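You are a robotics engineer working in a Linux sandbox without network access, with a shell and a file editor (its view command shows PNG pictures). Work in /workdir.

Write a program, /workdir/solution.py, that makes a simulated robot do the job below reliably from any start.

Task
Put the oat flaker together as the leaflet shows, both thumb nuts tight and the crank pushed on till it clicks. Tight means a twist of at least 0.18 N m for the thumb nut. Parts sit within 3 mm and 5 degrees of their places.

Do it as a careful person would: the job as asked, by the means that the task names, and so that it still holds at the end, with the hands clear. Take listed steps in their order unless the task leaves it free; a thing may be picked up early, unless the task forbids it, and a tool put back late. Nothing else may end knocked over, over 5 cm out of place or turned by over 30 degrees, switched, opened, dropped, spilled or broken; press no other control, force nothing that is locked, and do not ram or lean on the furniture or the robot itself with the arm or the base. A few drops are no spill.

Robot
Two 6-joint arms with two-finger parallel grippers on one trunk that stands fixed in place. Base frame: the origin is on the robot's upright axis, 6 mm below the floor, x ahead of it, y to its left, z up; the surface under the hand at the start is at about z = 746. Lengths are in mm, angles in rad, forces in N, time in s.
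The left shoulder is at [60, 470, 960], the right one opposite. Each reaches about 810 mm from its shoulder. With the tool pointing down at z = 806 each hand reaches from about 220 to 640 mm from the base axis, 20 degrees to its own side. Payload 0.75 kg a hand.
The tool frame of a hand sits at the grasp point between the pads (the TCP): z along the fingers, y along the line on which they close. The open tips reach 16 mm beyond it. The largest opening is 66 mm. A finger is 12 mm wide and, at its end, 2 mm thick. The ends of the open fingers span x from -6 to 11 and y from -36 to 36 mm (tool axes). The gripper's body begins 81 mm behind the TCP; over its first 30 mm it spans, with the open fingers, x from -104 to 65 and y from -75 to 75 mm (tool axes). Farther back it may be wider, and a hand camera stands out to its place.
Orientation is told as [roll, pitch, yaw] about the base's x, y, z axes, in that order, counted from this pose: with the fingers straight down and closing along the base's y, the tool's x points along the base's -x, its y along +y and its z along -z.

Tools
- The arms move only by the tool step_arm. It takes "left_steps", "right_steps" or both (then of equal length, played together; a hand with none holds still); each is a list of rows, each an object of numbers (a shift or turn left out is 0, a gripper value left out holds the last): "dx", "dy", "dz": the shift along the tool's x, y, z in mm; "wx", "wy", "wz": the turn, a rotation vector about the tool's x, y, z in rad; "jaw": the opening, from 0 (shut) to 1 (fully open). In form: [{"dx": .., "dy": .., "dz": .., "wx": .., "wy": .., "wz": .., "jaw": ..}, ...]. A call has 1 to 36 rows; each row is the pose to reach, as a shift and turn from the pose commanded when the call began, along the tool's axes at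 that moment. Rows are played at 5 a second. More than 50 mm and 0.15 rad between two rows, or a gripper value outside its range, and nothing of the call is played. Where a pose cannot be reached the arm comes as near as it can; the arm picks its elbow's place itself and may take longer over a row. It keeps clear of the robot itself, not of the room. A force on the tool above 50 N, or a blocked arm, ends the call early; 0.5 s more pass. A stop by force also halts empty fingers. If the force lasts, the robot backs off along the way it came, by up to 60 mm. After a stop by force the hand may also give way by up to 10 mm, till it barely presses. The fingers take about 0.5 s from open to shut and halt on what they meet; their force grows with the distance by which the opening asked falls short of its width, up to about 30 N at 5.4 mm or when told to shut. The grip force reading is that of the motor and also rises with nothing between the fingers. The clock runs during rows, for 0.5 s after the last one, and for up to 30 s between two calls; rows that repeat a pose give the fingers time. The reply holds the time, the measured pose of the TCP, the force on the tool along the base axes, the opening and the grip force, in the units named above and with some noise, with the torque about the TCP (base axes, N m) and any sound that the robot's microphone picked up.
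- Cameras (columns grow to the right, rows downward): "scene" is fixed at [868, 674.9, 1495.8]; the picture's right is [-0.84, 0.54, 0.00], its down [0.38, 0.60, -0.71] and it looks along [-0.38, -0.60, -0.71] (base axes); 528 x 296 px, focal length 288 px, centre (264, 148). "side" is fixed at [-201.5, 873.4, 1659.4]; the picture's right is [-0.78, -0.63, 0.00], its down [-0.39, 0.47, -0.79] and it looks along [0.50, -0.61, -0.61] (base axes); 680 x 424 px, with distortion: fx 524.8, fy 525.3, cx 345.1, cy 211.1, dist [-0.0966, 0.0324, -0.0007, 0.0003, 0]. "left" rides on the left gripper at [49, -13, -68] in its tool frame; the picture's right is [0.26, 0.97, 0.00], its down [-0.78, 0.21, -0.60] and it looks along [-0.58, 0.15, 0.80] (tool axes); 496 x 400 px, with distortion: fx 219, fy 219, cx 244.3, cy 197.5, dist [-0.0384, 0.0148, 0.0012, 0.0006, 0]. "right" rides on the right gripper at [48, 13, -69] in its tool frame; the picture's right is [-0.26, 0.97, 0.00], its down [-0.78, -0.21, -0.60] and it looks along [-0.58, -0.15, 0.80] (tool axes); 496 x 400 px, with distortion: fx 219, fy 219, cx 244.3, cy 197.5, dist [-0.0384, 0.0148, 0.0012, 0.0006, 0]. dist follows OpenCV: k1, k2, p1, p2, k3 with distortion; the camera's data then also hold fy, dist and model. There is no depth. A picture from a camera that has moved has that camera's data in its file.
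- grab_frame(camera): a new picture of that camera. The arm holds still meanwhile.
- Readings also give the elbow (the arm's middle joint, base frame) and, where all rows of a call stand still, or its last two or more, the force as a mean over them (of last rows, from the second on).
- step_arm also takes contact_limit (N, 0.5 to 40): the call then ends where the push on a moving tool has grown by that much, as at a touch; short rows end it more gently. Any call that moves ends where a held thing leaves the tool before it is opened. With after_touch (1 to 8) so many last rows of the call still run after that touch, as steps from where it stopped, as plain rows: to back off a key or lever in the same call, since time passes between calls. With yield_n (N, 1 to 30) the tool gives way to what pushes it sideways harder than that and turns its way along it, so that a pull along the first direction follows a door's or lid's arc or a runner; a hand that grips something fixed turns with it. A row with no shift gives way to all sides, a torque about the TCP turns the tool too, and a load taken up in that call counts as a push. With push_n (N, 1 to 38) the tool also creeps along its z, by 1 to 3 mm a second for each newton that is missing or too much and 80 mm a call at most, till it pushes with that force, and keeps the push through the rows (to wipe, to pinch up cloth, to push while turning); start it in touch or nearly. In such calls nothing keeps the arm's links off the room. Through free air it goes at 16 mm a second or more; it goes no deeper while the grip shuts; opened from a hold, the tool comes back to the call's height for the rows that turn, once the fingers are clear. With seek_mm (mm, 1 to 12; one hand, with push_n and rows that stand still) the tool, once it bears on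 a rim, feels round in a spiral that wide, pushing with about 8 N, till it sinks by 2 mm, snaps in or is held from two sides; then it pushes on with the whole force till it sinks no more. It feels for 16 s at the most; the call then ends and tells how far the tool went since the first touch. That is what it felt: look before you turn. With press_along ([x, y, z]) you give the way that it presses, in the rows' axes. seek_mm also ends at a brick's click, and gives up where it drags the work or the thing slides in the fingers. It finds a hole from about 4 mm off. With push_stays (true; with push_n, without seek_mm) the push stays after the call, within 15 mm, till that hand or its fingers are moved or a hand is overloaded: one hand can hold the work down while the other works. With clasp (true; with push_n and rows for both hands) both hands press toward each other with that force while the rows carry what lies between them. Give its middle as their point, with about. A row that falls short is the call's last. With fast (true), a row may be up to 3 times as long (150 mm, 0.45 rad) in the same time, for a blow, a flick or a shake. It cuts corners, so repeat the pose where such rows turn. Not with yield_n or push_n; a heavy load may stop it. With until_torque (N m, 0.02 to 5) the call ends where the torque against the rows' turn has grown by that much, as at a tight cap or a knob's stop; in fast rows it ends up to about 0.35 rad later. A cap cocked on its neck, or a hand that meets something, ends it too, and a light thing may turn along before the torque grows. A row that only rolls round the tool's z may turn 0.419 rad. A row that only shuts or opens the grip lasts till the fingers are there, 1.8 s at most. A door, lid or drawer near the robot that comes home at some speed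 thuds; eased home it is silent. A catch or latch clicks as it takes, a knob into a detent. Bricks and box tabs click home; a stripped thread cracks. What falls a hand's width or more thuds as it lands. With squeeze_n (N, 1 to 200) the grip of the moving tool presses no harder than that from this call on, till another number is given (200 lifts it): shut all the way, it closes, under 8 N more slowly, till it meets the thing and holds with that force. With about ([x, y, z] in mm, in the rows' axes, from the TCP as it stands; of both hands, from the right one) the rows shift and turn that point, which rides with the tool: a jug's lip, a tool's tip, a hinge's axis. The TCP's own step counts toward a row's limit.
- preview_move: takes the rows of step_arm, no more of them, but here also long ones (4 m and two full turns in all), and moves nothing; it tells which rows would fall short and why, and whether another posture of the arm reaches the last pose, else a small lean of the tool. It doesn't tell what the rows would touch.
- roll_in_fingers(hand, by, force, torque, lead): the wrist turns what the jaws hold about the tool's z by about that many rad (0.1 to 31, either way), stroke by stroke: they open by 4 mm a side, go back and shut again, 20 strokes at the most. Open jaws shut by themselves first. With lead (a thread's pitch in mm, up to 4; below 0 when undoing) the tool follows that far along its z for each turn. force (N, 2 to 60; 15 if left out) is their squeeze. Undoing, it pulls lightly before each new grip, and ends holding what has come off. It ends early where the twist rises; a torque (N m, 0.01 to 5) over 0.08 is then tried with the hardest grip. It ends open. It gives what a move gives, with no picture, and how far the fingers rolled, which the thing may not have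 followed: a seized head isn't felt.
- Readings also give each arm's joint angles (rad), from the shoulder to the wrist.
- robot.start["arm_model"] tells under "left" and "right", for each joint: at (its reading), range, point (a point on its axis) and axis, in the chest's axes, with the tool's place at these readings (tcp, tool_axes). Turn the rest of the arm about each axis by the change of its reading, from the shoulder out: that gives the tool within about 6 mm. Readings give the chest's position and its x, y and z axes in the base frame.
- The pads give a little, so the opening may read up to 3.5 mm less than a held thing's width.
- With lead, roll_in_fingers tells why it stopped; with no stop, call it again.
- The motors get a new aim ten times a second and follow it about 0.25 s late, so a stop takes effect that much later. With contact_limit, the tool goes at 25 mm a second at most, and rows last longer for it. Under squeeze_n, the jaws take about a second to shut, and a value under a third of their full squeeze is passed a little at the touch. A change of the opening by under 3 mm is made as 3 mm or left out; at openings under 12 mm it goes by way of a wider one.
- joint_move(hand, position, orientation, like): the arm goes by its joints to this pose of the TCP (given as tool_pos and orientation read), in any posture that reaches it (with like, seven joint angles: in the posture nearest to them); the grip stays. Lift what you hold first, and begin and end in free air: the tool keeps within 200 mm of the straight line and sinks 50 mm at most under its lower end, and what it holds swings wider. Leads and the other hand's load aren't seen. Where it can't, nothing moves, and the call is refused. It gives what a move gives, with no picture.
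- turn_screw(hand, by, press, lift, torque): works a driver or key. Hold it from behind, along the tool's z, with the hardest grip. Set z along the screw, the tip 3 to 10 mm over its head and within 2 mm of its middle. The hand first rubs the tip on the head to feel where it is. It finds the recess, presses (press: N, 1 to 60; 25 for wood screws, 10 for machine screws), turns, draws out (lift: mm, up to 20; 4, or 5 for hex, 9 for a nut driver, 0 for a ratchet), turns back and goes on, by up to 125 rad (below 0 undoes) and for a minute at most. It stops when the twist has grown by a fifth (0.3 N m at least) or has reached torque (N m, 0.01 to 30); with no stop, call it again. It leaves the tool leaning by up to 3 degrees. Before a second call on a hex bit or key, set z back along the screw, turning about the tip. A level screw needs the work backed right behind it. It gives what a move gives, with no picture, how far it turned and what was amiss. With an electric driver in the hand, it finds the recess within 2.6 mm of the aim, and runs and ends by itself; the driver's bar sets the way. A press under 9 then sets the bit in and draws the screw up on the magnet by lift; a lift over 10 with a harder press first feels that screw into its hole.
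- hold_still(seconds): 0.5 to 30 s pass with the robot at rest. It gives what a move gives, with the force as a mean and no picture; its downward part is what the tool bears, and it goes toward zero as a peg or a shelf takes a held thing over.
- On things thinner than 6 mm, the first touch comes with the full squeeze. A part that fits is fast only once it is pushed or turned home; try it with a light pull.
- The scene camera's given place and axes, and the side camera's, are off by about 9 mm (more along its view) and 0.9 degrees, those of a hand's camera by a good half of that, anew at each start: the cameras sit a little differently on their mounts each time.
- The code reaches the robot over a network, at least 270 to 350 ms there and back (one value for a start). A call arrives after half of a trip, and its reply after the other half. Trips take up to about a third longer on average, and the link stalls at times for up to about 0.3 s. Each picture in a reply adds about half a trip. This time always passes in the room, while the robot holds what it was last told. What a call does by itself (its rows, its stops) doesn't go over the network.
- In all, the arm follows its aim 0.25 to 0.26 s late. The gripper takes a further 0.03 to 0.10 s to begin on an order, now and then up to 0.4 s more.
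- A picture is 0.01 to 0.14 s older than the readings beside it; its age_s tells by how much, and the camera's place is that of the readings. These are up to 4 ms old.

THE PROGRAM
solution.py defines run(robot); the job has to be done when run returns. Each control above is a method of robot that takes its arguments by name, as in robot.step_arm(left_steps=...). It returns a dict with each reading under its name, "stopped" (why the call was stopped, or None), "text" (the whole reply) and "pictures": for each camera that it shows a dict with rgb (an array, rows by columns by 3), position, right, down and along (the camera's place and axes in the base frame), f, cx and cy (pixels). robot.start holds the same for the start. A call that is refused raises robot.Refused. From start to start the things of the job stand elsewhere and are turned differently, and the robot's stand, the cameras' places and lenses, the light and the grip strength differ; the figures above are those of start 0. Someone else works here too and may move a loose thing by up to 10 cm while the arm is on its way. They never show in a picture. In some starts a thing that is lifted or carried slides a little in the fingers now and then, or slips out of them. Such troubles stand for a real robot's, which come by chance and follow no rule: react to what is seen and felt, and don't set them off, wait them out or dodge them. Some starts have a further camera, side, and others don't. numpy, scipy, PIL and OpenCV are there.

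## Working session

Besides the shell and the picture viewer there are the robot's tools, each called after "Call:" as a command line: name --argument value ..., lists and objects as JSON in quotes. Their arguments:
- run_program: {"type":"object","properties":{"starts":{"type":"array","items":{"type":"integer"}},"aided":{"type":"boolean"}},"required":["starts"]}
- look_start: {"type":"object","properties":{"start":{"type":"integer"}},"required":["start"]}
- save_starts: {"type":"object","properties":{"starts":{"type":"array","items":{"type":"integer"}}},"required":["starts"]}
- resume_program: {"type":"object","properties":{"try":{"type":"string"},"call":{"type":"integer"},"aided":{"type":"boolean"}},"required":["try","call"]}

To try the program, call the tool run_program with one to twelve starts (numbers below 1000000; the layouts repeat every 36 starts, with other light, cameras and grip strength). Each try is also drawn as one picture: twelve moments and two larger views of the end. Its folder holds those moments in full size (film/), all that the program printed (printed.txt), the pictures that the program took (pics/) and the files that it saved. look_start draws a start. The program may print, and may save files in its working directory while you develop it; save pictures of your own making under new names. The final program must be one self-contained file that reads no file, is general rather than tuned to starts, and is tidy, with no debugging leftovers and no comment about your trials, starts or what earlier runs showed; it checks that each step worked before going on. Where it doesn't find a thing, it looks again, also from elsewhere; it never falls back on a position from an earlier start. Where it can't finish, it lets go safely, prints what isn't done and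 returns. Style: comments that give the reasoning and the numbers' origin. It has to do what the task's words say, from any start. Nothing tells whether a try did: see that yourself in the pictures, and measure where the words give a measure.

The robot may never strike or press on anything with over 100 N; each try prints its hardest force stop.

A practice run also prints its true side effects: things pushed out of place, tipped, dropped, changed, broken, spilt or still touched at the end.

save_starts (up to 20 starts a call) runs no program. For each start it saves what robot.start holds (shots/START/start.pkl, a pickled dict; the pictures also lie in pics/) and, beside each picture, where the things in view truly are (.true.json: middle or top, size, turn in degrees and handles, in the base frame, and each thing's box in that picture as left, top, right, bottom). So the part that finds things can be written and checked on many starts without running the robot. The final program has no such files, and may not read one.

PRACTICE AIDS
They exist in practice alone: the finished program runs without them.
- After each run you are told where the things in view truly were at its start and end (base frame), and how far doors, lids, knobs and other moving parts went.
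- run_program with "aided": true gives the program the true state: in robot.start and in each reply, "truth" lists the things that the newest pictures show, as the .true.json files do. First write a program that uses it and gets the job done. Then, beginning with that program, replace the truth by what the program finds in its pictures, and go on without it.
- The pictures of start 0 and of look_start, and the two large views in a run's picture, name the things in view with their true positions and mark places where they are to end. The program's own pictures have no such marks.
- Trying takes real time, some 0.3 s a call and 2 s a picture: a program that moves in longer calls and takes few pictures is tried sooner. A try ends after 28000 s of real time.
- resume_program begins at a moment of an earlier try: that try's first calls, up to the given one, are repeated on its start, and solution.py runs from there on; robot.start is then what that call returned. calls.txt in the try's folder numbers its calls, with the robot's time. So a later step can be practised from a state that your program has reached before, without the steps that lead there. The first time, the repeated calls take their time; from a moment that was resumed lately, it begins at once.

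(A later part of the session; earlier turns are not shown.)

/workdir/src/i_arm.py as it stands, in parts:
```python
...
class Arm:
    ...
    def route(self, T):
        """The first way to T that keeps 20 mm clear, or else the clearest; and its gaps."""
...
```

```bash
cd /workdir && awk '$1>=820 && $1<=848 || $1>=1136 && $1<=1164' runs/033_start28/log.txt | grep -v "sighting\|BODY\|zero\|TEXT\|PRESS\|match \(left\|right\|brush\)" | sed -E 's/ +/ /g' | cut -c1-130 | head -90
```

```text
 820 2211.9 move left v6 to [457.2 84.6 860. ] err [-5.6 0.2 -6.8] [ 0.3 1.2 -0.2] w 0.0 F [-6.4, 3.6, 3.8]
 821 2213.6 move left v6 to [459. 83.3 861.5] err [-3.9 -1.1 -5.3] [ 0.3 0.7 -0.5] w 0.0 F [-0.9, 0.5, -4.7]
 822 2215.2 move left v6 to [461.1 82.9 865.8] err [-1.8 -1.5 -1. ] [-0. 0.3 -0.1] w 0.0 F [3.0, -0.5, -6.0]
 823 2217.8 move left v2 to [462.5 78. 864.5] err [-0.8 4.6 -2.3] [-0.1 0.6 0.4] w 0.0 F [-13.6, 11.9, 6.2]
 824 2219.1 BRACE [-0.75 2.73 -2.27] [ 0.04 -0.97 -0.26]
 825 2220.8 move right v6 to [ 472.3 -104.3 865.7] err [ 1.5 -0.4 -0.1] [ 0. 0. -0.3] w 20.8 F [-0.4, -1.5, 1.0]
 826 2220.8 PIC 180 right
 826 2220.8 TRUTH crank [507.0, -128.0, 851.0] yaw 2.00 tilt 90 [840.0, 862.0]
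 826 2220.8 match plate share 0.63 len 202 seen 0.33 sur 1.2 [0. 0.19 0.15] [-0.08 0.06 0.01]
 826 2220.8 match crank* share 0.58 len 760 seen 0.67 sur 0.8 [-0.13 -0.36 0.62] [ 0.55 0.1 -0.04]
 826 2220.8 load [-1. 0.25 11.86] doubt [0.25 0.16 0.43 0.26 0.3 0.16]
 827 2222.8 move right v6 to [ 469.8 -101.5 864.6] err [-1.1 -0.7 -0.7] [-0.1 0.4 -0.1] w 20.8 F [-10.8, -8.9, -0.2]
 828 2224.1 move right v6 to [ 470.4 -101. 864.9] err [-0.5 -0.2 -0.4] [0.1 0. 0.2] w 20.8 F [-7.7, -5.9, 1.1]
 829 2226.6 move right v2 to [470.8 -96.6 865.5] err [ 0.3 -3.8 0.2] [-0.2 0.3 -0.1] w 20.8 F [-11.6, -11.2, 2.1]
 831 2232.2 move right v2 to [470.1 -88.5 865.9] err [-0.3 -0.7 0.6] [-0.1 0.3 -0.2] w 20.8 F [-11.0, -9.5, 1.1]
 831 2232.2 ENTRY crank 0 depth 1.2/4.1/9.3 of 10.0
 832 2234.2 move right v2 to [470.1 -83.6 865.9] err [-0.1 0.3 0.6] [-0.1 0.3 -0.2] w 20.8 F [-10.9, -11.1, 1.4]
 843 2254.2 move left v6 to [461.2 104.6 867. ] err [-0.6 1.7 2.8] [ 0.2 -0.4 0.1] w 0.0 F [8.3, -5.0, -6.0]
 844 2260.2 move left v42 to [ 340.5 380.1 1072.5] err [0.5 4.1 2.5] [-0.6 -0.9 0.3] w 0.0 F [-0.2, 0.8, -4.0]
 846 2261.4 PIC 181 right
 846 2261.4 TRUTH crank [505.0, -107.0, 851.0] yaw 3.00 tilt 90 [839.0, 863.0]
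 846 2261.4 match crank* share 0.60 len 765 seen 0.69 sur 1.8 [-0.03 -0. -0.21] [0.53 1.09 0.12]
 846 2261.4 load [-0.93 0.28 12.04] doubt [0.25 0.16 0.44 0.26 0.27 0.15]
 847 2264.9 move right v2 to [469.6 -93.3 865.8] err [-1.1 1.6 0.2] [-0. 0.4 0.2] w 20.8 F [8.0, 7.5, -1.4]
 847 2264.9 PULL 13.12
 847 2264.9 TROUBLE the crank doesn't click
 848 2266.6 grip left 10.0 -> 10.0
1136 2901.4 BRACE [ 0.88 2.35 -1.57] [ 0.06 -0.96 -0.26]
1137 2903.1 move right v6 to [ 473.3 -106.9 866.5] err [ 0.4 0.6 -1.1] [-0.4 -0.2 0.2] w 20.8 F [-10.1, -8.7, 1.2]
1138 2903.1 PIC 234 right
1138 2903.1 TRUTH crank [508.0, -127.0, 850.0] yaw 4.00 tilt 90 [839.0, 861.0]
1138 2903.1 match plate share 0.57 len 182 seen 0.33 sur 1.4 [ 0.11 0.38 -0.5 ] [0.01 0.07 0.04]
1138 2903.1 match crank* share 0.57 len 747 seen 0.66 sur 1.5 [-0.26 0.05 -0.09] [0.1 0.53 0.69]
1138 2903.1 load [-2.27 0.28 14.45] doubt [0.25 0.17 0.43 0.26 0.29 0.16]
1139 2905.2 move right v6 to [ 473.1 -105.4 866.1] err [-0.4 -0.8 -1.4] [-0.3 0.5 0.1] w 20.8 F [4.4, 2.2, -4.7]
1140 2906.5 move right v6 to [ 473.9 -103.5 869.5] err [0.4 1.1 2. ] [ 0.2 -0.3 0.2] w 20.8 F [12.6, 8.6, -3.0]
1141 2907.7 move right v6 to [ 472.5 -105. 866.7] err [-1.1 -0.4 -0.8] [0. 0. 0.2] w 20.8 F [1.0, -0.2, 1.5]
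1142 2910.2 move right v2 to [ 475. -100.7 866.5] err [ 2. -4.1 -1. ] [-0.4 0.2 -0.1] w 20.8 F [-12.0, -11.5, 0.0]
1144 2915.6 move right v2 to [473.6 -92.6 867.4] err [ 0.9 -1. -0.1] [ 0. -0.2 0.1] w 20.8 F [-10.4, -8.2, 1.0]
1144 2915.6 ENTRY crank 0 depth 0.7/4.3/9.0 of 10.0
1145 2917.6 move right v2 to [473.2 -87.9 867.3] err [ 0.8 -0.2 -0.2] [ 0.2 -0.3 0.1] w 20.8 F [-11.4, -10.0, -0.5]
1150 2927.6 move left v6 to [459.4 101.8 862.6] err [-1.8 0.4 -3.4] [ 0.3 0.3 -0.7] w 0.0 F [7.7, -4.2, -5.8]
1151 2933.7 move left v42 to [ 342.7 376.9 1071.8] err [2.7 0.9 1.8] [ 0.1 -0. -0.1] w 0.0 F [1.6, 1.1, -3.6]
1152 2933.7 PIC 235 right
1152 2933.7 TRUTH crank [508.0, -105.0, 852.0] yaw 4.00 tilt 90 [841.0, 864.0]
1152 2933.7 match crank* share 0.59 len 762 seen 0.65 sur 2.6 [ 0.07 -2.48 0.34] [ 0.43 -0.59 0.37]
1152 2933.7 load [-0.21 0.33 13.31] doubt [0.24 0.16 0.42 0.25 0.28 0.15]
1153 2936.0 move right v2 to [472.5 -82.3 868.1] err [-0.9 -1.5 0.8] [-0. 0.1 -0.1] w 20.8 F [-15.1, -14.1, 3.2]
1154 2937.9 move right v2 to [472.7 -82.2 868.1] err [-0.6 -2.9 0.8] [-0.1 0.3 -0.2] w 20.8 F [-17.2, -15.1, 4.2]
1155 2939.9 move right v2 to [473.2 -81.9 868. ] err [ 0. -4.2 0.7] [-0.5 0.8 -0.2] w 20.8 F [-18.8, -17.0, 4.1]
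1156 2942.0 move right v2 to [473.3 -81.9 868. ] err [ 0.2 -5.7 0.7] [-0.5 0.8 -0.2] w 20.8 F [-12.7, -13.5, 4.6]
1157 2944.3 move right v2 to [473.9 -81.9 867.9] err [ 0.9 -7.2 0.5] [-0.7 1. -0.3] w 20.8 F [-13.4, -14.5, 5.5]
1158 2946.8 move right v2 to [474.4 -81.8 867.9] err [ 1.5 -8.6 0.5] [-0.8 0.9 -0.2] w 20.8 F [-15.3, -15.9, 6.4]
1159 2949.5 move right v2 to [474.9 -81.5 867.9] err [ 2.1 -9.8 0.5] [-0.9 1. -0.3] w 20.8 F [-10.9, -13.0, 9.0]
1160 2952.2 move right v2 to [475.3 -81.4 867.7] err [ 2.7 -11.2 0.3] [-1. 0.9 -0.3] w 20.8 F [-13.7, -16.0, 7.4]
1160 2952.2 SEAT crank height 1.0
1161 2953.9 grip right 29.8 -> 29.2
1162 2957.1 move right v6 to [478.4 -89.6 919.9] err [-1.2 1.7 0.2] [ 0.1 -0. 0.2] w 29.6 F [-1.0, 0.1, -5.1]
1163 2957.1 PIC 236 right
1163 2957.1 TRUTH crank [476.0, -107.0, 817.0] yaw 7.00 tilt 90 [771.0, 863.0]
1163 2957.1 match side share 0.81 len 222 seen 0.30 sur 1.7 [ 1.57 1.46 -0.58] [-0.04 -0.13 1.16]
1163 2957.1 match plate share 0.68 len 257 seen 0.40 sur 1.6 [ 0.41 0.25 -0.35] [ 0.05 0.01 -0.5 ]
1163 2957.1 match crank share 0.31 len 770 seen 0.97 sur 1.6 [ 1.7 -1.49 3.67] [ 1.24 -2.86 -1.85]
1163 2957.1 match crank share 0.26 len 695 seen 1.00 sur 1.1 [ 1.28 -1.02 2.81] [0.15 2.22 0.01]
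1163 2957.1 match crank share 0.31 len 772 seen 0.97 sur 1.9 [ 1.69 -1.18 3.14] [ 0.22 11.8 -1.74]
1163 2957.1 match crank share 0.26 len 607 seen 0.94 sur 1.1 [ 1.13 -0.97 2.89] [0.97 1.02 0.55]
1163 2957.1 match crank share 0.22 len 840 seen 0.95 sur 2.3 [ 0.31 -2.15 4.2 ] [-2.36 -5.66 5.27]
1163 2957.1 match crank share 0.31 len 540 seen 0.88 sur 1.0 [ 0.85 -0.88 2.41] [-0.19 -1.08 1.64]
1163 2957.1 match crank share 0.19 len 855 seen 0.96 sur 0.7 [1.29 0.22 0.59] [-0.2 1.34 -0.04]
1163 2957.1 match crank share 0.41 len 382 seen 0.72 sur 1.8 [ 1.19 -1.1 2.64] [-1.41 12.02 0.36]
1163 2957.1 match crank share 0.21 len 842 seen 0.90 sur 1.0 [ 1.2 -0.82 2.55] [0.36 0.92 0.33]
1163 2957.1 match crank share 0.59 len 345 seen 0.66 sur 1.9 [ 1.32 -0.88 2.51] [-0.57 13.56 -0.2 ]
1163 2957.1 VERIFY crank True up 2.4 aside 2.8 angle 1.0
1163 2957.1 CHECKPOINT attempt brush cpu 134
1163 2957.1 TAKE brush left cost 0.4 tilt 30 w 14.6 spot None
1164 2963.6 move right v42 to [ 340.6 -374. 1070.8] err [0.6 2. 0.8] [ 0.2 -0.4 0.4] w 29.6 F [7.5, 2.8, 3.7]
```

```bash
cd /workdir/dev && cat nut.py; python nut.py 033_start{0,2,3,14,20,22,28,29} | cut -c1-1500
```

```text
import re,sys
for r in sys.argv[1:]:
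    print('==',r); on=0; t=w=''; out=[]; last=None
    for l in open(f'/workdir/runs/{r}/log.txt'):
        if 'CHECKPOINT attempt' in l:
            on='nut' in l
            if out: print(' '.join(out[-14:])); out=[]
            t=w=''; nuts=[]
        if not on: continue
        m=re.search(r'STROKE turns (\S+) twist (\S+)',l)
        if m: t,w=m.groups()
        if 'PIC' in l: k=0
        m=re.search(r'TRUTH thumb nut \[(\S+), (\S+), (\S+)\] yaw (\S+) tilt (\S+) \[(\S+),',l)
        if m and float(m[3])>850 and t:
            s='y%d@%d'%(float(m[4]),float(m[6])); 
            out.append(('| %s(%s) '%(t,w) if k==0 else '')+s); k+=1
== 033_start0
| 1.11(0.03) y117@896 | 2.22(-0.08) y45@895 | 3.33(-0.06) y-37@893 | 4.44(-0.05) y-120@892 | 5.11(0.08) y-5@892 | 5.44(0.11) y-14@892 | 5.47(0.28) y-23@892 | 5.50(0.37) y-31@892 | 5.53(0.42) y-31@892 | 5.56(0.39) y-32@892 | 5.58(0.47) y-32@892 | 5.58(0.47) y-32@892
| 7.67(0.01) y-30@892 y-31@892 | 8.11(0.08) y-30@892 y-31@892 | 8.14(0.33) y-40@892 y-31@892 | 8.17(0.32) y-45@892 y-31@892 | 8.19(0.38) y-45@892 y-31@892 | 8.22(0.39) y-46@892 y-31@892 | 8.22(0.39) y-46@892 y-31@892
== 033_start2
| 3.89(0.04) y-171@889 | 5.11(-0.02) y125@888 | 5.67(0.01) y-80@887 | 6.22(-0.01) y89@887 | 6.78(0.03) y-118@886 | 7.33(0.05) y46@885 | 7.89(-0.04) y11@885 | 8.11(0.08) y10@885 | 8.14(0.19) y2@885 | 8.17(0.34) y-5@885 | 8.19(0.35) y-5@885 | 8.22(0.34) y-6@885 | 8.22(0.34) y-6@885
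== 033_start3
| 1.94(0.08) y-133@879 | 3.89(0.09) y-101@877 | 5.00(-0.01) y-118@876 | 5.56(-0.06) y39@875 | 6.11(-0.06) y-143@875 | 6.67(-0.06) y38@874 | 7.22(0.10) y-51@874 | 7.78(0.04) y-53@874 | 8.11(-0.08) y-54@874 | 8.14(0.17) y-61@874 | 8.17(0.25) y-68@874 | 8.19(0.37) y-68@874 | 8.22(0.24) y-69@874 | 8.22(0.24) y-69@874
| 7.89(-0.07) y-69@874 y-32@874 | 8.11(-0.07) y-69@874 y-33@874 | 8.14(0.23) y-69@874 y-42@874 | 8.17(0.31) y-69@874 y-46@874 | 8.19(0.27) y-69@874 y-47@874 | 8.22(0.28) y-69@874 y-47@874 | 8.22(0.28) y-69@874 y-47@874
== 033_start14
| 3.89(0.04) y-27@873 | 5.11(0.05) y-109@872 | 5.67(0.06) y-137@872 | 6.22(0.11) y-139@872 | 6.78(0.16) y-140@872 | 7.33(0.09) y-141@872 | 7.78(0.10) y-142@872 | 7.81(0.48) y-151@872 | 7.83(0.46) y-153@872 | 7.86(0.48) y-153@872 | 7.89(0.45) y-154@872 | 7.89(0.45) y-154@872 | 7.89(0.45) y-154@872
| 5.11(0.11) y-30@872 y-154@872 | 5.33(0.21) y-52@872 y-154@872 | 5.36(0.41) y-61@872 y-154@872 | 5.39(0.50) y-70@872 y-154@872 | 5.42(0.48) y-71@872 y-154@872 | 5.44(0.48) y-71@872 y-154@872 | 5.44(0.48) y-71@872 y-154@872
== 033_start20
| 5.67(0.06) y3@887 | 6.22(0.07) y163@886 | 6.78(0.14) y23@886 | 6.89(0.10) y23@886 | 6.92(0.10) y22@886 | 6.94(0.07) y20@886 | 6.97(0.13) y19@886 | 7.00(0.15) y18@886 | 7.03(0.23) y16@886 | 7.06(0.16) y14@886 | 7.08(0.20) y14@886 | 7.11(0.24) y11@886 | 7.14(0.25) y10@886 | 7.14(0.25) y10@886
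| 8.14(0.10) y-14@886 y11@886 | 8.17(0.12) y-14@886 y11@886 | 8.19(0.06) y-14@886 y11@886 | 8.22(0.09) y-14@886 y11@886 | 8.25(0.11) y-15@886 y11@886 | 8.28(-0.05) y-15@886 y11@886 | 8.28(-0.05) y-15@886 y11@886
== 033_start22
| 3.89(0.07) y37@890 | 5.11(0.05) y-35@889 | 5.67(0.06) y126@889 | 6.22(0.08) y-25@888 | 6.78(0.07) y-25@888 | 7.33(0.10) y-26@888 | 7.36(0.36) y-35@888 | 7.39(0.42) y-41@888 | 7.42(0.51) y-41@888 | 7.44(0.43) y-41@888 | 7.44(0.43) y-41@888
| 6.22(0.08) y45@888 y-41@888 | 6.33(0.15) y44@888 y-41@888 | 6.36(0.28) y38@888 y-41@888 | 6.39(0.25) y38@888 y-41@888 | 6.42(0.29) y37@888 y-41@888 | 6.44(0.23) y37@888 y-41@888 | 6.44(0.23) y37@888 y-41@888
== 033_start28
| 6.67(-0.00) y-20@887 | 7.22(0.08) y-60@887 | 7.78(0.03) y-60@887 | 8.11(0.04) y-61@887 | 8.14(0.22) y-68@887 | 8.17(0.22) y-68@887 | 8.19(0.26) y-68@887 | 8.22(0.13) y-68@887 | 8.25(0.20) y-68@887 | 8.28(0.19) y-69@887 | 8.31(0.19) y-69@887 | 8.33(0.23) y-69@887 | 8.36(0.23) y-69@887 | 8.36(0.23) y-69@887
| 8.22(0.14) y-69@887 y-130@887 | 8.25(0.13) y-68@887 y-130@887 | 8.28(0.21) y-68@887 y-130@887 | 8.31(0.22) y-69@887 y-130@887 | 8.33(0.22) y-68@887 y-130@887 | 8.36(0.18) y-68@887 y-130@887 | 8.36(0.18) y-68@887 y-130@887
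== 033_start29
| 3.61(-0.05) y46@887 | 4.78(-0.04) y-17@886 | 5.33(-0.02) y143@885 | 5.89(0.06) y-57@885 | 6.22(0.26) y-102@885 | 6.25(0.44) y-110@885 | 6.28(0.49) y-118@885 | 6.31(0.65) y-123@885 | 6.33(0.62) y-123@885 | 6.33(0.62) y-123@885
| 5.67(0.01) y-124@885 y33@885 | 6.11(0.15) y-124@885 y-52@885 | 6.14(0.41) y-124@885 y-61@885 | 6.17(0.65) y-124@885 y-69@885 | 6.19(0.60) y-124@885 y-70@885 | 6.22(0.62) y-124@885 y-70@885 | 6.22(0.62) y-124@885 y-70@885
```

```bash
cd /workdir && awk '$1>=498 && $1<=707' runs/033_start20/log.txt | grep -E "STROKE|TRUTH thumb nut \[49|SLID|TEXT" | sed -E 's/.*STROKE turns (\S+) twist (\S+) friction (\S+) (\S+)/\1(\2,\3)/; s/.*TRUTH thumb nut (\[.*\]) yaw (\S+) tilt (\S+) \[(\S+),.*/\n\1 y\2 z\4:/' | tr '\n' ' ' | sed 's/\.0\b//g; s/\.00//g' ; echo; awk '$1>=690 && $1<=700' runs/033_start20/log.txt | grep move; for r in 0 2 3 14 20 22 28 29; do grep -h TWIST runs/033_start$r/log.txt | tr '\n' ' '; echo; done
```

```text
 [492, 13, 901] y-156 z892:  [492, 13, 901] y-156 z892:  [492, 13, 901] y-156 z892: 0.28(0.04,0.13) 0.56(-0.03,0.05) 0.83(0.01,0.09) 1.11(-0,0.08) 1.39(0.02,0.10)  [492, 13, 900] y60 z891: 1.67(0.02,0.09) 1.94(0.04,0.10) 2.22(-0.02,0.08) 2.50(-0,0.12) 2.78(0.04,0.08)  [492, 13, 899] y-81 z890: 3.06(0.07,0.10) 3.33(-0.01,0.08) 3.61(0.03,0.08) 3.89(0.03,0.07) 4.17(0.01,0.11)  [492, 13, 897] y158 z888: 4.44(0.04,0.11) 4.56(-0.06,0.09) 4.67(-0.05,0.08) 4.78(-0.02,0.09) 4.89(-0.02,0.09)  [492, 13, 897] y-102 z888: 5(-0.03,0.07) 5.11(-0.08,0.11) 5.22(-0.05,0.07) 5.33(-0.03,0.07) 5.44(-0.04,0.07)  [492, 13, 896] y69 z887: 5.56(-0.04,0.10) 5.67(-0.01,0.08) 5.78(0.04,0.06) 5.89(-0.03,0.08) 6(-0.03,0.07)  [492, 13, 895] y-130 z887: 6.11(-0.04,0.05) 6.22(-0.06,0.04) 6.33(-0.07,0.13) 6.44(-0,0.07) 6.56(-0.05,0.09)  [492, 13,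 895] y37 z886: 6.67(0.02,0.06) 6.78(0.14,0.07) 6.89(0.09,0.07) 7(0.05,0.06) 7.11(0.10,0.05)  [492, 13, 895] y-5 z886: 7.22(0.10,0.08) 7.33(0.13,0.09)  [492, 13, 895] y-6 z886: 7.36(0.21,0.09)  [492, 13, 895] y-12 z886: 7.39(0.22,0.11)  [492, 13, 895] y-13 z886: 7.42(0.15,0.13)  [492, 13, 895] y-13 z886: 7.44(0.14,0.11)  [492, 13, 895] y-13 z886: 7.47(0.18,0.13)  [492, 13, 895] y-13 z886: 7.50(0.13,0.10)  [493, 13, 895] y-13 z886: 7.53(0.15,0.12)  [493, 13, 895] y-13 z886: 7.56(0.13,0.08)  [493, 14, 895] y-13 z886: 7.58(0.21,0.06)  [493, 14, 895] y-14 z886: 7.69(0.11,0.05) 7.81(0.08,0.08) 7.92(0.17,0.08)  [493, 14, 895] y-14 z886: 8.03(0.13,0.09)  [493, 14, 895] y-14 z886: 8.06(0.16,0.08)  [494, 14, 895] y-14 z886: 8.08(0.15,0.12)  [494, 14, 895] y-14 z886: 8.11(0.08,0.11)  [494, 14, 895] y-14 z886: 8.14(0.10,0.10)  [494, 14, 895] y-14 z886: 8.17(0.12,0.05)  [494, 14, 895] y-14 z886: 8.19(0.06,0.10)  [494, 14, 895] y-14 z886: 8.22(0.09,0.09)  [494, 14, 895] y-14 z886: 8.25(0.11,0.08)  [494, 14, 895] y-15 z886: 8.28(-0.05,0.10)  [494, 14, 895] y-15 z886:  [494, 14, 895] y-15 z886: 
 690 1785.1   move left v6 to [495.2  11.8 908.7] err [ 0.2 -1.7  0.6] [-0.2 -0.1  0.2] w 37.0 F [11.3, -12.2, -2.2]
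 691 1787.3   move left v20 to [495.4  12.5 908.6] err [ 0.  -1.3  0.8] [ 0.   0.2 -0.1] w 23.9 F [-14.2, 12.2, 0.7]
 692 1789.6   move left v20 to [493.9  14.1 907.4] err [-1.1  0.6 -0.6] [ 0.1  0.  -0.1] w 37.0 F [11.2, -11.3, -1.2]
 694 1791.5   move left v6 to [495.6  12.  911.6] err [ 0.8 -1.3  3.6] [-0.4 -0.1  0.2] w 37.0 F [-8.0, 8.7, -1.9]
 695 1792.9   move left v6 to [494.2  14.2 905.5] err [-0.5  0.9 -2.5] [0.3 0.  0. ] w 37.0 F [1.0, -0.6, 2.8]
 696 1794.2   move left v6 to [493.5  13.6 906.3] err [-1.2  0.3 -1.8] [ 0.1  0.2 -0.4] w 37.0 F [-8.6, 7.9, -2.3]
 697 1796.4   move left v20 to [494.3  13.7 906.1] err [-0.8  0.1 -1.7] [-0.1  0.   0.1] w 23.9 F [-12.3, 9.8, -0.2]
 698 1798.5   move left v20 to [496.8  14.4 909. ] err [2.1 1.1 0.9] [ 0.  -0.1  0.2] w 37.0 F [8.4, -7.8, -2.8]
 700 1800.3   move left v6 to [494.9  13.3 909.5] err [ 0.5 -0.3  1.4] [-0.2  0.1  0.1] w 37.0 F [12.1, -11.5, -1.0]
 712 1715.5 TWIST True 5.58 left 30.00 9 1060 2625.8 TWIST True 8.22 right 37.50 7 
 561 1469.7 TWIST True 8.22 right 0.00 29 
 597 1517.7 TWIST True 8.22 right 30.00 15  765 2017.3 TWIST True 8.22 right 0.00 29 
 522 1394.3 TWIST True 7.89 right 0.00 29  623 1701.8 TWIST True 5.44 right 0.00 29 
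 476 1204.2 TWIST True 7.14 left 0.00 29  706 1811.1 TWIST False 8.28 left 30.00 11 
 648 1619.5 TWIST True 7.44 right 0.00 29  775 1997.9 TWIST True 6.44 right 0.00 29 
 569 1485.1 TWIST True 8.36 left 15.00 15  746 2041.7 TWIST True 8.36 right 22.50 15 
 492 1263.1 TWIST True 6.33 right 7.50 27  621 1666.8 TWIST True 6.22 right 0.00 29 
```

```bash
cd /workdir && cat src/f_belief.py
```

```text
# ---------------------------------------------------------------- what the robot knows

class Body:
    """A thing in the room.  T is its pose in the base frame or, while held, in that hand's tool frame."""

    def __init__(self, kind, T):
        self.kind, self.T, self.hand, self.fitted = kind, T, None, False
        self.shape = SHAPES[kind]


class Belief:
    """A Kalman filter over the arms' errors, the kit's size and the poses of all things.

    The readings are off by up to 30 mm at the fingers, but nearly all of that is a fixed zero
    error of each joint, plus its give under load and the camera's seat on the hand.  What is
    left ("play") is about 1.5 mrad a joint and changes as the arm travels.
    """

    PLAY = .0015
    # what a match can't tell better, however long its edges: blur and the shape's own error
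    FLOOR = np.diag(np.array([.12, .12, .3, .0015, .0015, .001, .002]) ** 2)

    def __init__(self):
        self.slots, self.x, self.P, self.bodies = {}, np.zeros(0), np.zeros((0, 0)), []
        self.q = {hand: np.zeros(6) for hand in HANDS}
        self.jaws = dict.fromkeys(HANDS, 66.0)
        for hand in HANDS:
            self.open(("zero", hand), [.025, .025, .025, .04, .03, .04])
            self.open(("give", hand), [0, .001, .002, .004, .004, 0])
            self.open(("play", hand), [self.PLAY] * 6)
            self.open(("seat", hand), [4, 4, 4, .009, .009, .009])
        self.open("size", [.03])
        self.x[self.slots["size"]] = .96
        self.first = self.P.copy()

    def open(self, key, spread):
        """Starts an unknown anew, free of all that was known of it."""
        if key not in self.slots:
            n = len(self.x)
            self.slots[key] = slice(n, n + len(spread))
            self.x, self.P = np.pad(self.x, (0, len(spread))), np.pad(self.P, (0, len(spread)))
        s = self.slots[key]
        self.P[s], self.P[:, s] = 0, 0
        self.P[s, s] = np.diag(np.square(spread))

    def add(self, body, spread):
        if body not in self.bodies:
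            self.bodies.append(body)
        self.open(body, spread)
        return body

    def loosen(self, key, spread):
        s = self.slots[key]
        self.P[s, s] += np.diag(np.square(spread))

    def jolt(self, bodies, spread):
        """These bodies may have moved as one, by a nudge of the first."""
        A = self.rows(*[(body, lever(body.T[:3, 3] - bodies[0].T[:3, 3]).T) for body in bodies])
        self.P += A.T * np.square(spread) @ A

    def __getitem__(self, key):
        return self.x[self.slots[key]]

    def doubt(self, key):
        return np.sqrt(np.diag(self.P)[self.slots[key]])

    @property
    def size(self):
        return self["size"][0]

    def held(self, hand):
        return next((body for body in self.bodies if body.hand == hand), None)

    def moved(self, hand, q):
        """Takes new joint readings; the play is forgotten over about half a radian of travel."""
        keep, s = math.exp(-np.linalg.norm(q - self.q[hand]) / .5), self.slots["play", hand]
        self.x[s] *= keep
        self.P[s] *= keep
        self.P[:, s] *= keep
        self.loosen(("play", hand), [self.PLAY * math.sqrt(1 - keep * keep)] * 6)
        self.q[hand] = q

    def torques(self, hand, q):
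        return weight_torques(hand, q, MASS[self.held(hand).kind] if self.held(hand) else 0)

    def error(self, hand, q):
        """The true joint angles less the read ones."""
        return self["zero", hand] + self["play", hand] + self["give", hand] * self.torques(hand, q)

    def rows(self, *terms):
        H = np.zeros((len(terms[0][1]), len(self.x)))
        for key, block in terms:
            H[:, self.slots[key]] += block
        return H

    def tool(self, hand):
        return tool_at(hand, self.q[hand] + self.error(hand, self.q[hand]))

    def camera(self, hand):
        return self.tool(hand) @ nudge(MOUNT[hand], self["seat", hand])

    def where(self, body):
        return self.tool(body.hand) @ body.T if body.hand else body.T

    def tool_rows(self, hand):
        """How the tool's pose changes with the unknowns."""
        q = self.q[hand]
        J = jacobian(hand, q + self.error(hand, q))
        return self.rows((("zero", hand), J), (("play", hand), J), (("give", hand), J * self.torques(hand, q)))

    def riding_rows(self, hand, point, key=None):
        """The same for a point that rides on the tool and has an unknown nudge of its own there."""
        T = self.tool(hand)
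        H = lever(point - T[:3, 3]) @ self.tool_rows(hand)
        return H if key is None else H + self.rows((key, both(T[:3, :3])))

    def body_rows(self, body):
        if body.hand:
            return self.riding_rows(body.hand, self.where(body)[:3, 3], body)
        return self.rows((body, np.eye(6)))

    def sight(self, hand, T, rows, sized=True):
        """A pose as that hand's camera has it, and how it and the size change with the unknowns."""
        C = self.camera(hand)
        H = rows - lever(T[:3, 3] - C[:3, 3]) @ self.riding_rows(hand, C[:3, 3], ("seat", hand))
        return inv(C) @ T, np.r_[both(C[:3, :3].T) @ H, self.rows(("size", np.eye(1) * sized))]

    def learn(self, H, info, pull):
        """Takes in a measurement of H x, given as inverse covariance and gradient at the present mean."""
        PH = self.P @ H.T
        gain = PH @ np.linalg.inv(np.eye(len(H)) + info @ H @ PH)
        self.x += gain @ pull
        self.P -= gain @ info @ PH.T
        self.P = (self.P + self.P.T) / 2
        for body in self.bodies:
            body.T = nudge(body.T, self[body])
            self.x[self.slots[body]] = 0

    def accept(self, match, M, H, size):
        """Takes in a match of something that was expected at M with that size."""
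        damp = np.linalg.inv(np.eye(7) + match.info @ self.FLOOR)
        miss = np.r_[gap(match.T, M), match.size - size]
        self.learn(H, damp @ match.info, damp @ (match.info @ miss + match.pull))

    def tie(self, body, T, hand, H, spread):
        """Gives a body a new pose that changes with the unknowns by H, and has some doubt of its own."""
        F = np.eye(len(self.x))
        F[self.slots[body]] = H
        body.T, body.hand, self.P = T, hand, F @ self.P @ F.T
        self.loosen(body, spread)

    def release(self, body, spread):
        """Lets a held body stand in the room."""
        self.tie(body, self.where(body), None, self.body_rows(body), spread)

    def rest_on(self, body, T, support, spread):
        self.tie(body, T, None, lever(T[:3, 3] - support.T[:3, 3]) @ self.body_rows(support), spread)

    def covers(self, hand, but=()):
        """All that may hide something from that hand's camera, in the camera's frame."""
        back = inv(self.camera(hand))
        found = [(b.shape, back @ self.where(b), self.size, 1.0) for b in self.bodies if b not in but]
        found.append((DECK, back, 1, 4))
        for other in HANDS:
            T = back @ self.tool(other)
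            found += [(FINGER, T @ finger_pose(sign, self.jaws[other]), 1, .6 if other == hand else 2.5)
                      for sign in (1, -1)]
            if other != hand:
                found.append((PALM, T, 1, 4))
        return found

    def match(self, hand, pic, body, extra=None, tries=4):
        """Looks for a body near where it is expected; `extra` is further doubt about its pose."""
        M, H = self.sight(hand, self.where(body), self.body_rows(body))
        P = H @ self.P @ H.T + self.FLOOR
        if extra is not None:
            R = both(self.camera(hand)[:3, :3].T)
            P[:6, :6] += R @ np.diag(np.square(extra)) @ R.T
        return Match(pic, body.shape, M, self.size, P, self.covers(hand, [body]), tries)

    def take(self, hand, body, match):
        self.accept(match, *self.sight(hand, self.where(body), self.body_rows(body)), self.size)
```

```bash
cd /workdir; wc -l src/*.py; cat src/a_head.py src/c_picture.py
```

```text
   107 src/a_head.py
   145 src/b_shape.py
   228 src/c_picture.py
    75 src/d_links.py
   163 src/e_parts.py
   184 src/f_belief.py
   169 src/g_search.py
   113 src/h_room.py
   274 src/i_arm.py
   298 src/j_scout.py
   194 src/k_plan.py
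    63 src/l_steps.py
   230 src/m_fit.py
   118 src/n_nut.py
    85 src/o_crank.py
   121 src/z_run.py
  2567 total
"""Puts the oat flaker together.  Lengths are in mm, angles in rad."""
import collections
import contextlib
import itertools
import math

import cv2
import numpy as np
from scipy.spatial import ConvexHull
from scipy.spatial.transform import Rotation

cv2.setNumThreads(1)
X, Y, Z = np.eye(3)
DEG = math.pi / 180
HANDS = ("left", "right")
OTHER = {"left": "right", "right": "left"}
SIDE = {"left": 1, "right": -1}


# ---------------------------------------------------------------- poses

def unit(v):
    return v / (np.linalg.norm(v, axis=-1, keepdims=True) + 1e-12)


def skew(v):
    return np.array([[0, -v[2], v[1]], [v[2], 0, -v[0]], [-v[1], v[0], 0]])


def rot(w):
    """Rotation matrix of a rotation vector."""
    return cv2.Rodrigues(np.asarray(w, float))[0]


def rotvec(R):
    return Rotation.from_matrix(R).as_rotvec()


def wrap(a, period=2 * math.pi):
    return (a + period / 2) % period - period / 2


def pose(p=(0, 0, 0), R=None):
    T = np.eye(4)
    T[:3, 3] = p
    if R is not None:
        T[:3, :3] = R
    return T


def inv(T):
    return np.linalg.inv(T)


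def carry(T, points):
    """Points taken along by a pose; with many poses, one row of points for each."""
    return np.asarray(points, float) @ T[..., :3, :3].swapaxes(-1, -2) + (T[:3, 3] if T.ndim == 2 else T[:, None, :3, 3])


def nudge(T, d):
    """T shifted by d[:3] and turned by d[3:6] about its own origin, both along the outer axes."""
    return pose(T[:3, 3] + d[:3], rot(d[3:6]) @ T[:3, :3])


def gap(A, B):
    """The nudge that takes B to A."""
    return np.r_[A[:3, 3] - B[:3, 3], rotvec(A[:3, :3] @ B[:3, :3].T)]


def lever(r):
    """How a nudge of one point shows at a point r farther on the same rigid thing."""
    A = np.eye(6)
    A[:3, 3:] = -skew(r)
    return A


def both(R):
    """Turns both halves of a nudge."""
    return np.kron(np.eye(2), R)


def shifted(T, v):
    return pose(T[:3, 3] + v, T[:3, :3])


def yaw_of(T):
    return math.atan2(T[1, 0] - T[0, 1], T[0, 0] + T[1, 1])


def level(p, yaw=0.0):
    return pose(p, rot(yaw * Z))


def between(A, B, t):
    return nudge(A, t * gap(B, A))


class Trouble(Exception):
    """A step has not worked; the message says what was seen or felt."""


class Stopped(Trouble):
    """The robot has ended a move early."""


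class NoWay(Trouble):
    """A move was not begun, as there is no room or reach for it."""


# ---------------------------------------------------------------- matching shapes to pictures

class Picture:
    """A camera picture with its lens and its colour gradients."""

    BINS = 8

    def __init__(self, data):
        self.rgb = data["rgb"]
        self.h, self.w = self.rgb.shape[:2]
        self.f = np.array([data["f"], data.get("fy", data["f"])], float)
        self.c = np.array([data["cx"], data["cy"]], float)
        self.dist = np.array(data.get("dist", [0] * 5), float)
        u, _, vt = np.linalg.svd(np.array([data["right"], data["down"], data["along"]], float).T)
        self.told = pose(data["position"], u @ vt)
        # brightness, red against blue and green against both; hue counts more, as shade leaves it alone
        mix = np.array([[1 / 3, 1 / 3, 1 / 3], [.8, 0, -.8], [-.8, 1.6, -.8]], np.float32)
        layers = cv2.GaussianBlur(self.rgb.astype(np.float32), (0, 0), .7) @ mix.T
        layers[..., 1:] = cv2.GaussianBlur(np.ascontiguousarray(layers[..., 1:]), (0, 0), .7)
        # contrast is taken against the brightness nearby, so that a shadowed edge counts as a lit one does
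        near = cv2.GaussianBlur(layers[..., 0], (0, 0), 5)[..., None] + 25
        self.gx = cv2.Sobel(layers, cv2.CV_32F, 1, 0) / 8 / near
        self.gy = cv2.Sobel(layers, cv2.CV_32F, 0, 1) / 8 / near
        self.maps = {}

    def project(self, p):
        x, y = (p[..., i] / np.maximum(p[..., 2], 1) for i in (0, 1))
        r2 = np.minimum(x * x + y * y, 4)
        k1, k2, p1, p2, k3 = self.dist
        s = 1 + r2 * (k1 + r2 * (k2 + r2 * k3))
        return self.c + self.f * np.stack([x * s + 2 * p1 * x * y + p2 * (r2 + 2 * x * x),
                                           y * s + 2 * p2 * x * y + p1 * (r2 + 2 * y * y)], -1)

    def rays(self, uv):
        K = np.array([[self.f[0], 0, self.c[0]], [0, self.f[1], self.c[1]], [0, 0, 1]])
        xy = cv2.undistortPoints(np.array(uv, float).reshape(-1, 1, 2), K, self.dist).reshape(-1, 2)
        return np.c_[xy, np.ones(len(xy))]

    def inside(self, uv, margin=3):
        u, v = uv[..., 0], uv[..., 1]
        return (u > margin) & (v > margin) & (u < self.w - 1 - margin) & (v < self.h - 1 - margin)

    @staticmethod
    def read(layer, uv):
        uv = uv.astype(np.float32)
        return cv2.remap(layer, uv[..., 0], uv[..., 1], cv2.INTER_LINEAR, borderMode=cv2.BORDER_REPLICATE)

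    @staticmethod
    def clarity(across, along):
        """0 to 1 from squared gradients; wood grain gives about 0.02 a pixel, a real edge 0.05 and more."""
        e = np.maximum(across - 2 * along, 0)
        return e / (e + .035 ** 2)

    def nearness(self, reach):
        """For each edge direction: how clear an edge lies within about that many pixels."""
        if reach not in self.maps:
            xx, xy, yy = ((a * b).sum(2) for a, b in ((self.gx, self.gx), (self.gx, self.gy), (self.gy, self.gy)))
            disc = cv2.getStructuringElement(cv2.MORPH_ELLIPSE, (2 * (reach // 2) + 1,) * 2)
            layers = []
            for a in np.arange(self.BINS) * math.pi / self.BINS:
                c, s = math.cos(a), math.sin(a)
                across = c * c * xx + 2 * c * s * xy + s * s * yy
                m = cv2.dilate(self.clarity(across, xx + yy - across), disc)
                # print and other clutter has edges everywhere, and so proves little
                layers.append(cv2.GaussianBlur(m, (0, 0), reach / 2) - .6 * cv2.blur(m, (6 * reach + 9,) * 2))
            self.maps[reach] = np.array(layers, np.float16)
        return self.maps[reach]

    def peaks(self, uv, normal, dark, reach):
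        """The three clearest edges across each sample: their offsets in pixels and their clarity."""
        steps = np.arange(-reach - .5, reach + .6, .5)
        at = uv[:, None] + steps[:, None] * normal[:, None]
        gx, gy = self.read(self.gx, at), self.read(self.gy, at)
        nx, ny = normal[:, :1, None], normal[:, 1:, None]
        g = gx * nx + gy * ny
        e = (g * g).sum(2)
        clear = self.clarity(e, ((gx * ny - gy * nx) ** 2).sum(2))
        clear *= np.where(dark[:, None] * g[..., 0] < 0, .15, 1)
        e = np.sqrt(e)
        a, b, c = e[:, :-2], e[:, 1:-1], e[:, 2:]
        # of two clear edges side by side the stronger one is the better guess
        clear = clear[:, 1:-1] * ((b >= a) & (b > c)) * np.sqrt(b / (e.max(1, keepdims=True) + 1e-9))
        offset = steps[1:-1] + .25 * (a - c) / np.minimum(a - 2 * b + c, -1e-9)
        best = np.argsort(-clear, axis=1)[:, :3]
        return np.take_along_axis(offset, best, 1), np.take_along_axis(clear, best, 1)


class Outline:
    """The edges of a shape that a picture should show, and how they move with its pose and size.

    The seven unknowns are a nudge of the shape in the camera's frame and a change of its size.
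    `covers` lists (shape, pose in the camera's frame, size, margin) of what may stand in front.
    """

    def __init__(self, pic, shape, T, size, covers=(), most=260):
        eye = inv(T)[:3, 3] / size
        p, run, weight, lighter = shape.seen_from(eye)
        q = carry(T, p * size)
        uv = pic.project(q)
        tangent = pic.project(carry(T, (p + run / 2) * size)) - pic.project(carry(T, (p - run / 2) * size))
        weight = weight * np.linalg.norm(tangent, axis=1)
        self.whole = weight.sum()
        keep = np.flatnonzero((q[:, 2] > 15) & pic.inside(uv))
        # pieces are thinned evenly along the edges, to one in about 2.5 pixels at the most
        total = np.cumsum(weight[keep])
        step = max(2.5, weight[keep].sum() / (1.5 * most))
        marks = np.floor(total / step)
        count = np.diff(marks, prepend=0)
        keep, count = keep[count > 0], count[count > 0]
        free = ~shape.hides(eye, p[keep])
        self.whole -= step * count[~free].sum()
        for other, U, other_size, margin in covers:
            back = inv(U)
            free[free] = ~other.hides(back[:3, 3] / other_size, carry(back, q[keep[free]]) / other_size, margin)
        keep = keep[free]
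        self.pic, self.size = pic, size
        self.local, self.run, self.lighter = p[keep], run[keep], lighter[keep]
        self.weight = step * count[free]
        self.length = self.weight.sum()
        if len(keep):
            self.place(T, size)

    def place(self, T, size):
        pic, R = self.pic, T[:3, :3]
        arm = self.local @ R.T * size
        q = arm + T[:3, 3]
        self.uv = pic.project(q)
        D = np.stack([pic.project(q + .1 * a) - self.uv for a in (X, Y, Z)], 2) * 10
        tangent = unit(np.einsum("nij,nj->ni", D, self.run @ R.T))
        self.normal = np.c_[-tangent[:, 1], tangent[:, 0]]
        self.dark = np.sign((np.einsum("nij,nj->ni", D, self.lighter @ R.T) * self.normal).sum(1))
        self.J2 = np.concatenate([D, np.cross(arm[:, None], D), np.einsum("nij,nj->ni", D, arm / size)[..., None]], 2)
        self.J = np.einsum("ni,nij->nj", self.normal, self.J2)

    def guesses(self, root, rng, most):
        """Likely offsets from the prior (in units of its square root), by a random search from coarse to fine."""
        pick = np.linspace(0, len(self.uv) - 1, min(len(self.uv), 110)).astype(int)
        uv, J, w = self.uv[pick], self.J2[pick] @ root, self.weight[pick] / self.weight[pick].sum()
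        angle = np.arctan2(self.normal[pick, 1], self.normal[pick, 0])
        bins = np.round(angle / math.pi * Picture.BINS).astype(int) % Picture.BINS
        # the search runs along the directions in which the prior moves the outline most
        _, swing, axes = np.linalg.svd((J * np.sqrt(w)[:, None, None]).reshape(-1, 7), full_matrices=False)
        J = (J @ axes.T).reshape(-1, 7).astype(np.float32)

        def score(z, reach):
            at = np.rint(uv + (z.astype(np.float32) @ J.T).reshape(len(z), -1, 2)).astype(int)
            value = self.pic.nearness(reach)[bins, np.clip(at[..., 1], 0, self.pic.h - 1),
                                             np.clip(at[..., 0], 0, self.pic.w - 1)]
            return (value * self.pic.inside(at, 1)) @ w - .004 * (z * z).sum(1)

        def leaders(z, value, n, apart):
            order, found = z[np.argsort(-value)], []
            while len(order) and len(found) < n:
                found.append(order[0])
                order = order[np.linalg.norm((order - order[0]) * swing, axis=1) > apart]
            return np.array(found)

        reach = 6 if swing[0] > 7 else 3
        count = int(np.clip(12 * np.prod(np.maximum(2.5 * swing / reach, 1)), 200, 5000))
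        z = rng.normal(size=(count, 7)) * np.clip(swing / reach, 0, 1.25)
        z = leaders(z, score(z, reach), 3 * most, reach)
        for reach, stride in [(6, 4), (6, 3), (3, 2.5), (3, 1.5), (3, 1)][0 if reach == 6 else 2:]:
            trial = z[:, None] + rng.normal(size=(len(z), 50, 7)) * np.minimum(.6 * stride / swing, .5)
            trial[:, 0] = z
            value = score(trial.reshape(-1, 7), reach).reshape(len(z), -1)
            z = trial[np.arange(len(z)), value.argmax(1)]
        return leaders(z, value.max(1), most, 2.5) @ axes


class Match:
    """The pose and size of a shape that best explain a picture's edges, given a prior with covariance P.

    `share` is the part of the expected edge length that was found; `all_round` is the like, but
    low unless edges of all directions were.  `seen` is the part that nothing hides.  `info` and
    `pull` are the picture's own say (inverse covariance and gradient) at the pose found.
    """

    NOISE = 1.6  # px, as if each pixel of edge were that far off: neighbours err together, by about 0.3 px

    def __init__(self, pic, shape, T, size, P, covers=(), tries=4):
        self.share = self.all_round = self.length = self.seen = self.surprise = 0.0
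        self.merit, self.T, self.size = -np.inf, T, size
        line = Outline(pic, shape, T, size, covers)
        if line.length < 25:
            return
        values, vectors = np.linalg.eigh(P)
        root = vectors * np.sqrt(np.maximum(values, 1e-14))
        starts = [np.zeros(7)]
        if np.sqrt(((line.J @ root) ** 2).sum(1).mean()) > 1.5:
            starts += list(line.guesses(root, np.random.default_rng(0), tries))
        for z in starts:
            if np.abs(line.J @ root @ z).max() > 8:
                own = Outline(pic, shape, nudge(T, root @ z), size + root[6] @ z, covers)
            else:
                own = line
            if own.length >= 25:
                z, merit = self.settle(own, T, size, root, z, ((4, 2.0), (3, 1.2), (2, .8)))[:2]
                merit = merit * min(1, own.length / line.length) * min(line.length, 400) / 6 - z @ z / 2
                if merit > self.merit:
                    self.merit, best = merit, z
        if self.merit > -np.inf:
            line = Outline(pic, shape, nudge(T, root @ best), size + root[6] @ best, covers, most=500)
            if line.length >= 25:
                z, self.share, self.info, self.pull = self.settle(line, T, size, root, best, ((2, .9), (2, .7)))
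                self.T, self.size, self.surprise = nudge(T, root @ z), size + root[6] @ z, math.sqrt(z @ z)
                self.line, self.length, self.seen = line, line.length, line.length / max(line.whole, 1)
                found, expected = (np.linalg.det(line.normal.T * w * line.weight @ line.normal) for w in (line.found, 1))
                self.all_round = math.sqrt(max(found, 0) / (expected + 1e-9))

    def settle(self, line, T, size, root, z, rounds):
        """Weighted least squares, in which each sample leans toward the edges near it."""
        for reach, sigma in rounds:
            line.place(nudge(T, root @ z), size + root[6] @ z)
            offset, clear = line.pic.peaks(line.uv, line.normal, line.dark, reach)
            A, start = line.J @ root, z
            for _ in range(4):
                miss = offset - (A @ (z - start))[:, None]
                like = clear * np.exp(-.5 * (miss / sigma) ** 2)
                w = like / (like.sum(1, keepdims=True) + .15) * (line.weight / self.NOISE ** 2)[:, None]
                wsum, wmiss = w.sum(1), (w * miss).sum(1)
                step = np.linalg.solve(A.T * wsum @ A + np.eye(7), A.T @ wmiss - z)
                z = z + step
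        line.found = like.max(1)
        line.miss = (w * offset).sum(1) / (wsum + 1e-9)
        line.trust = wsum
        return z, line.found @ line.weight / line.length, line.J.T * wsum @ line.J, line.J.T @ (wmiss - wsum * (A @ step))
```

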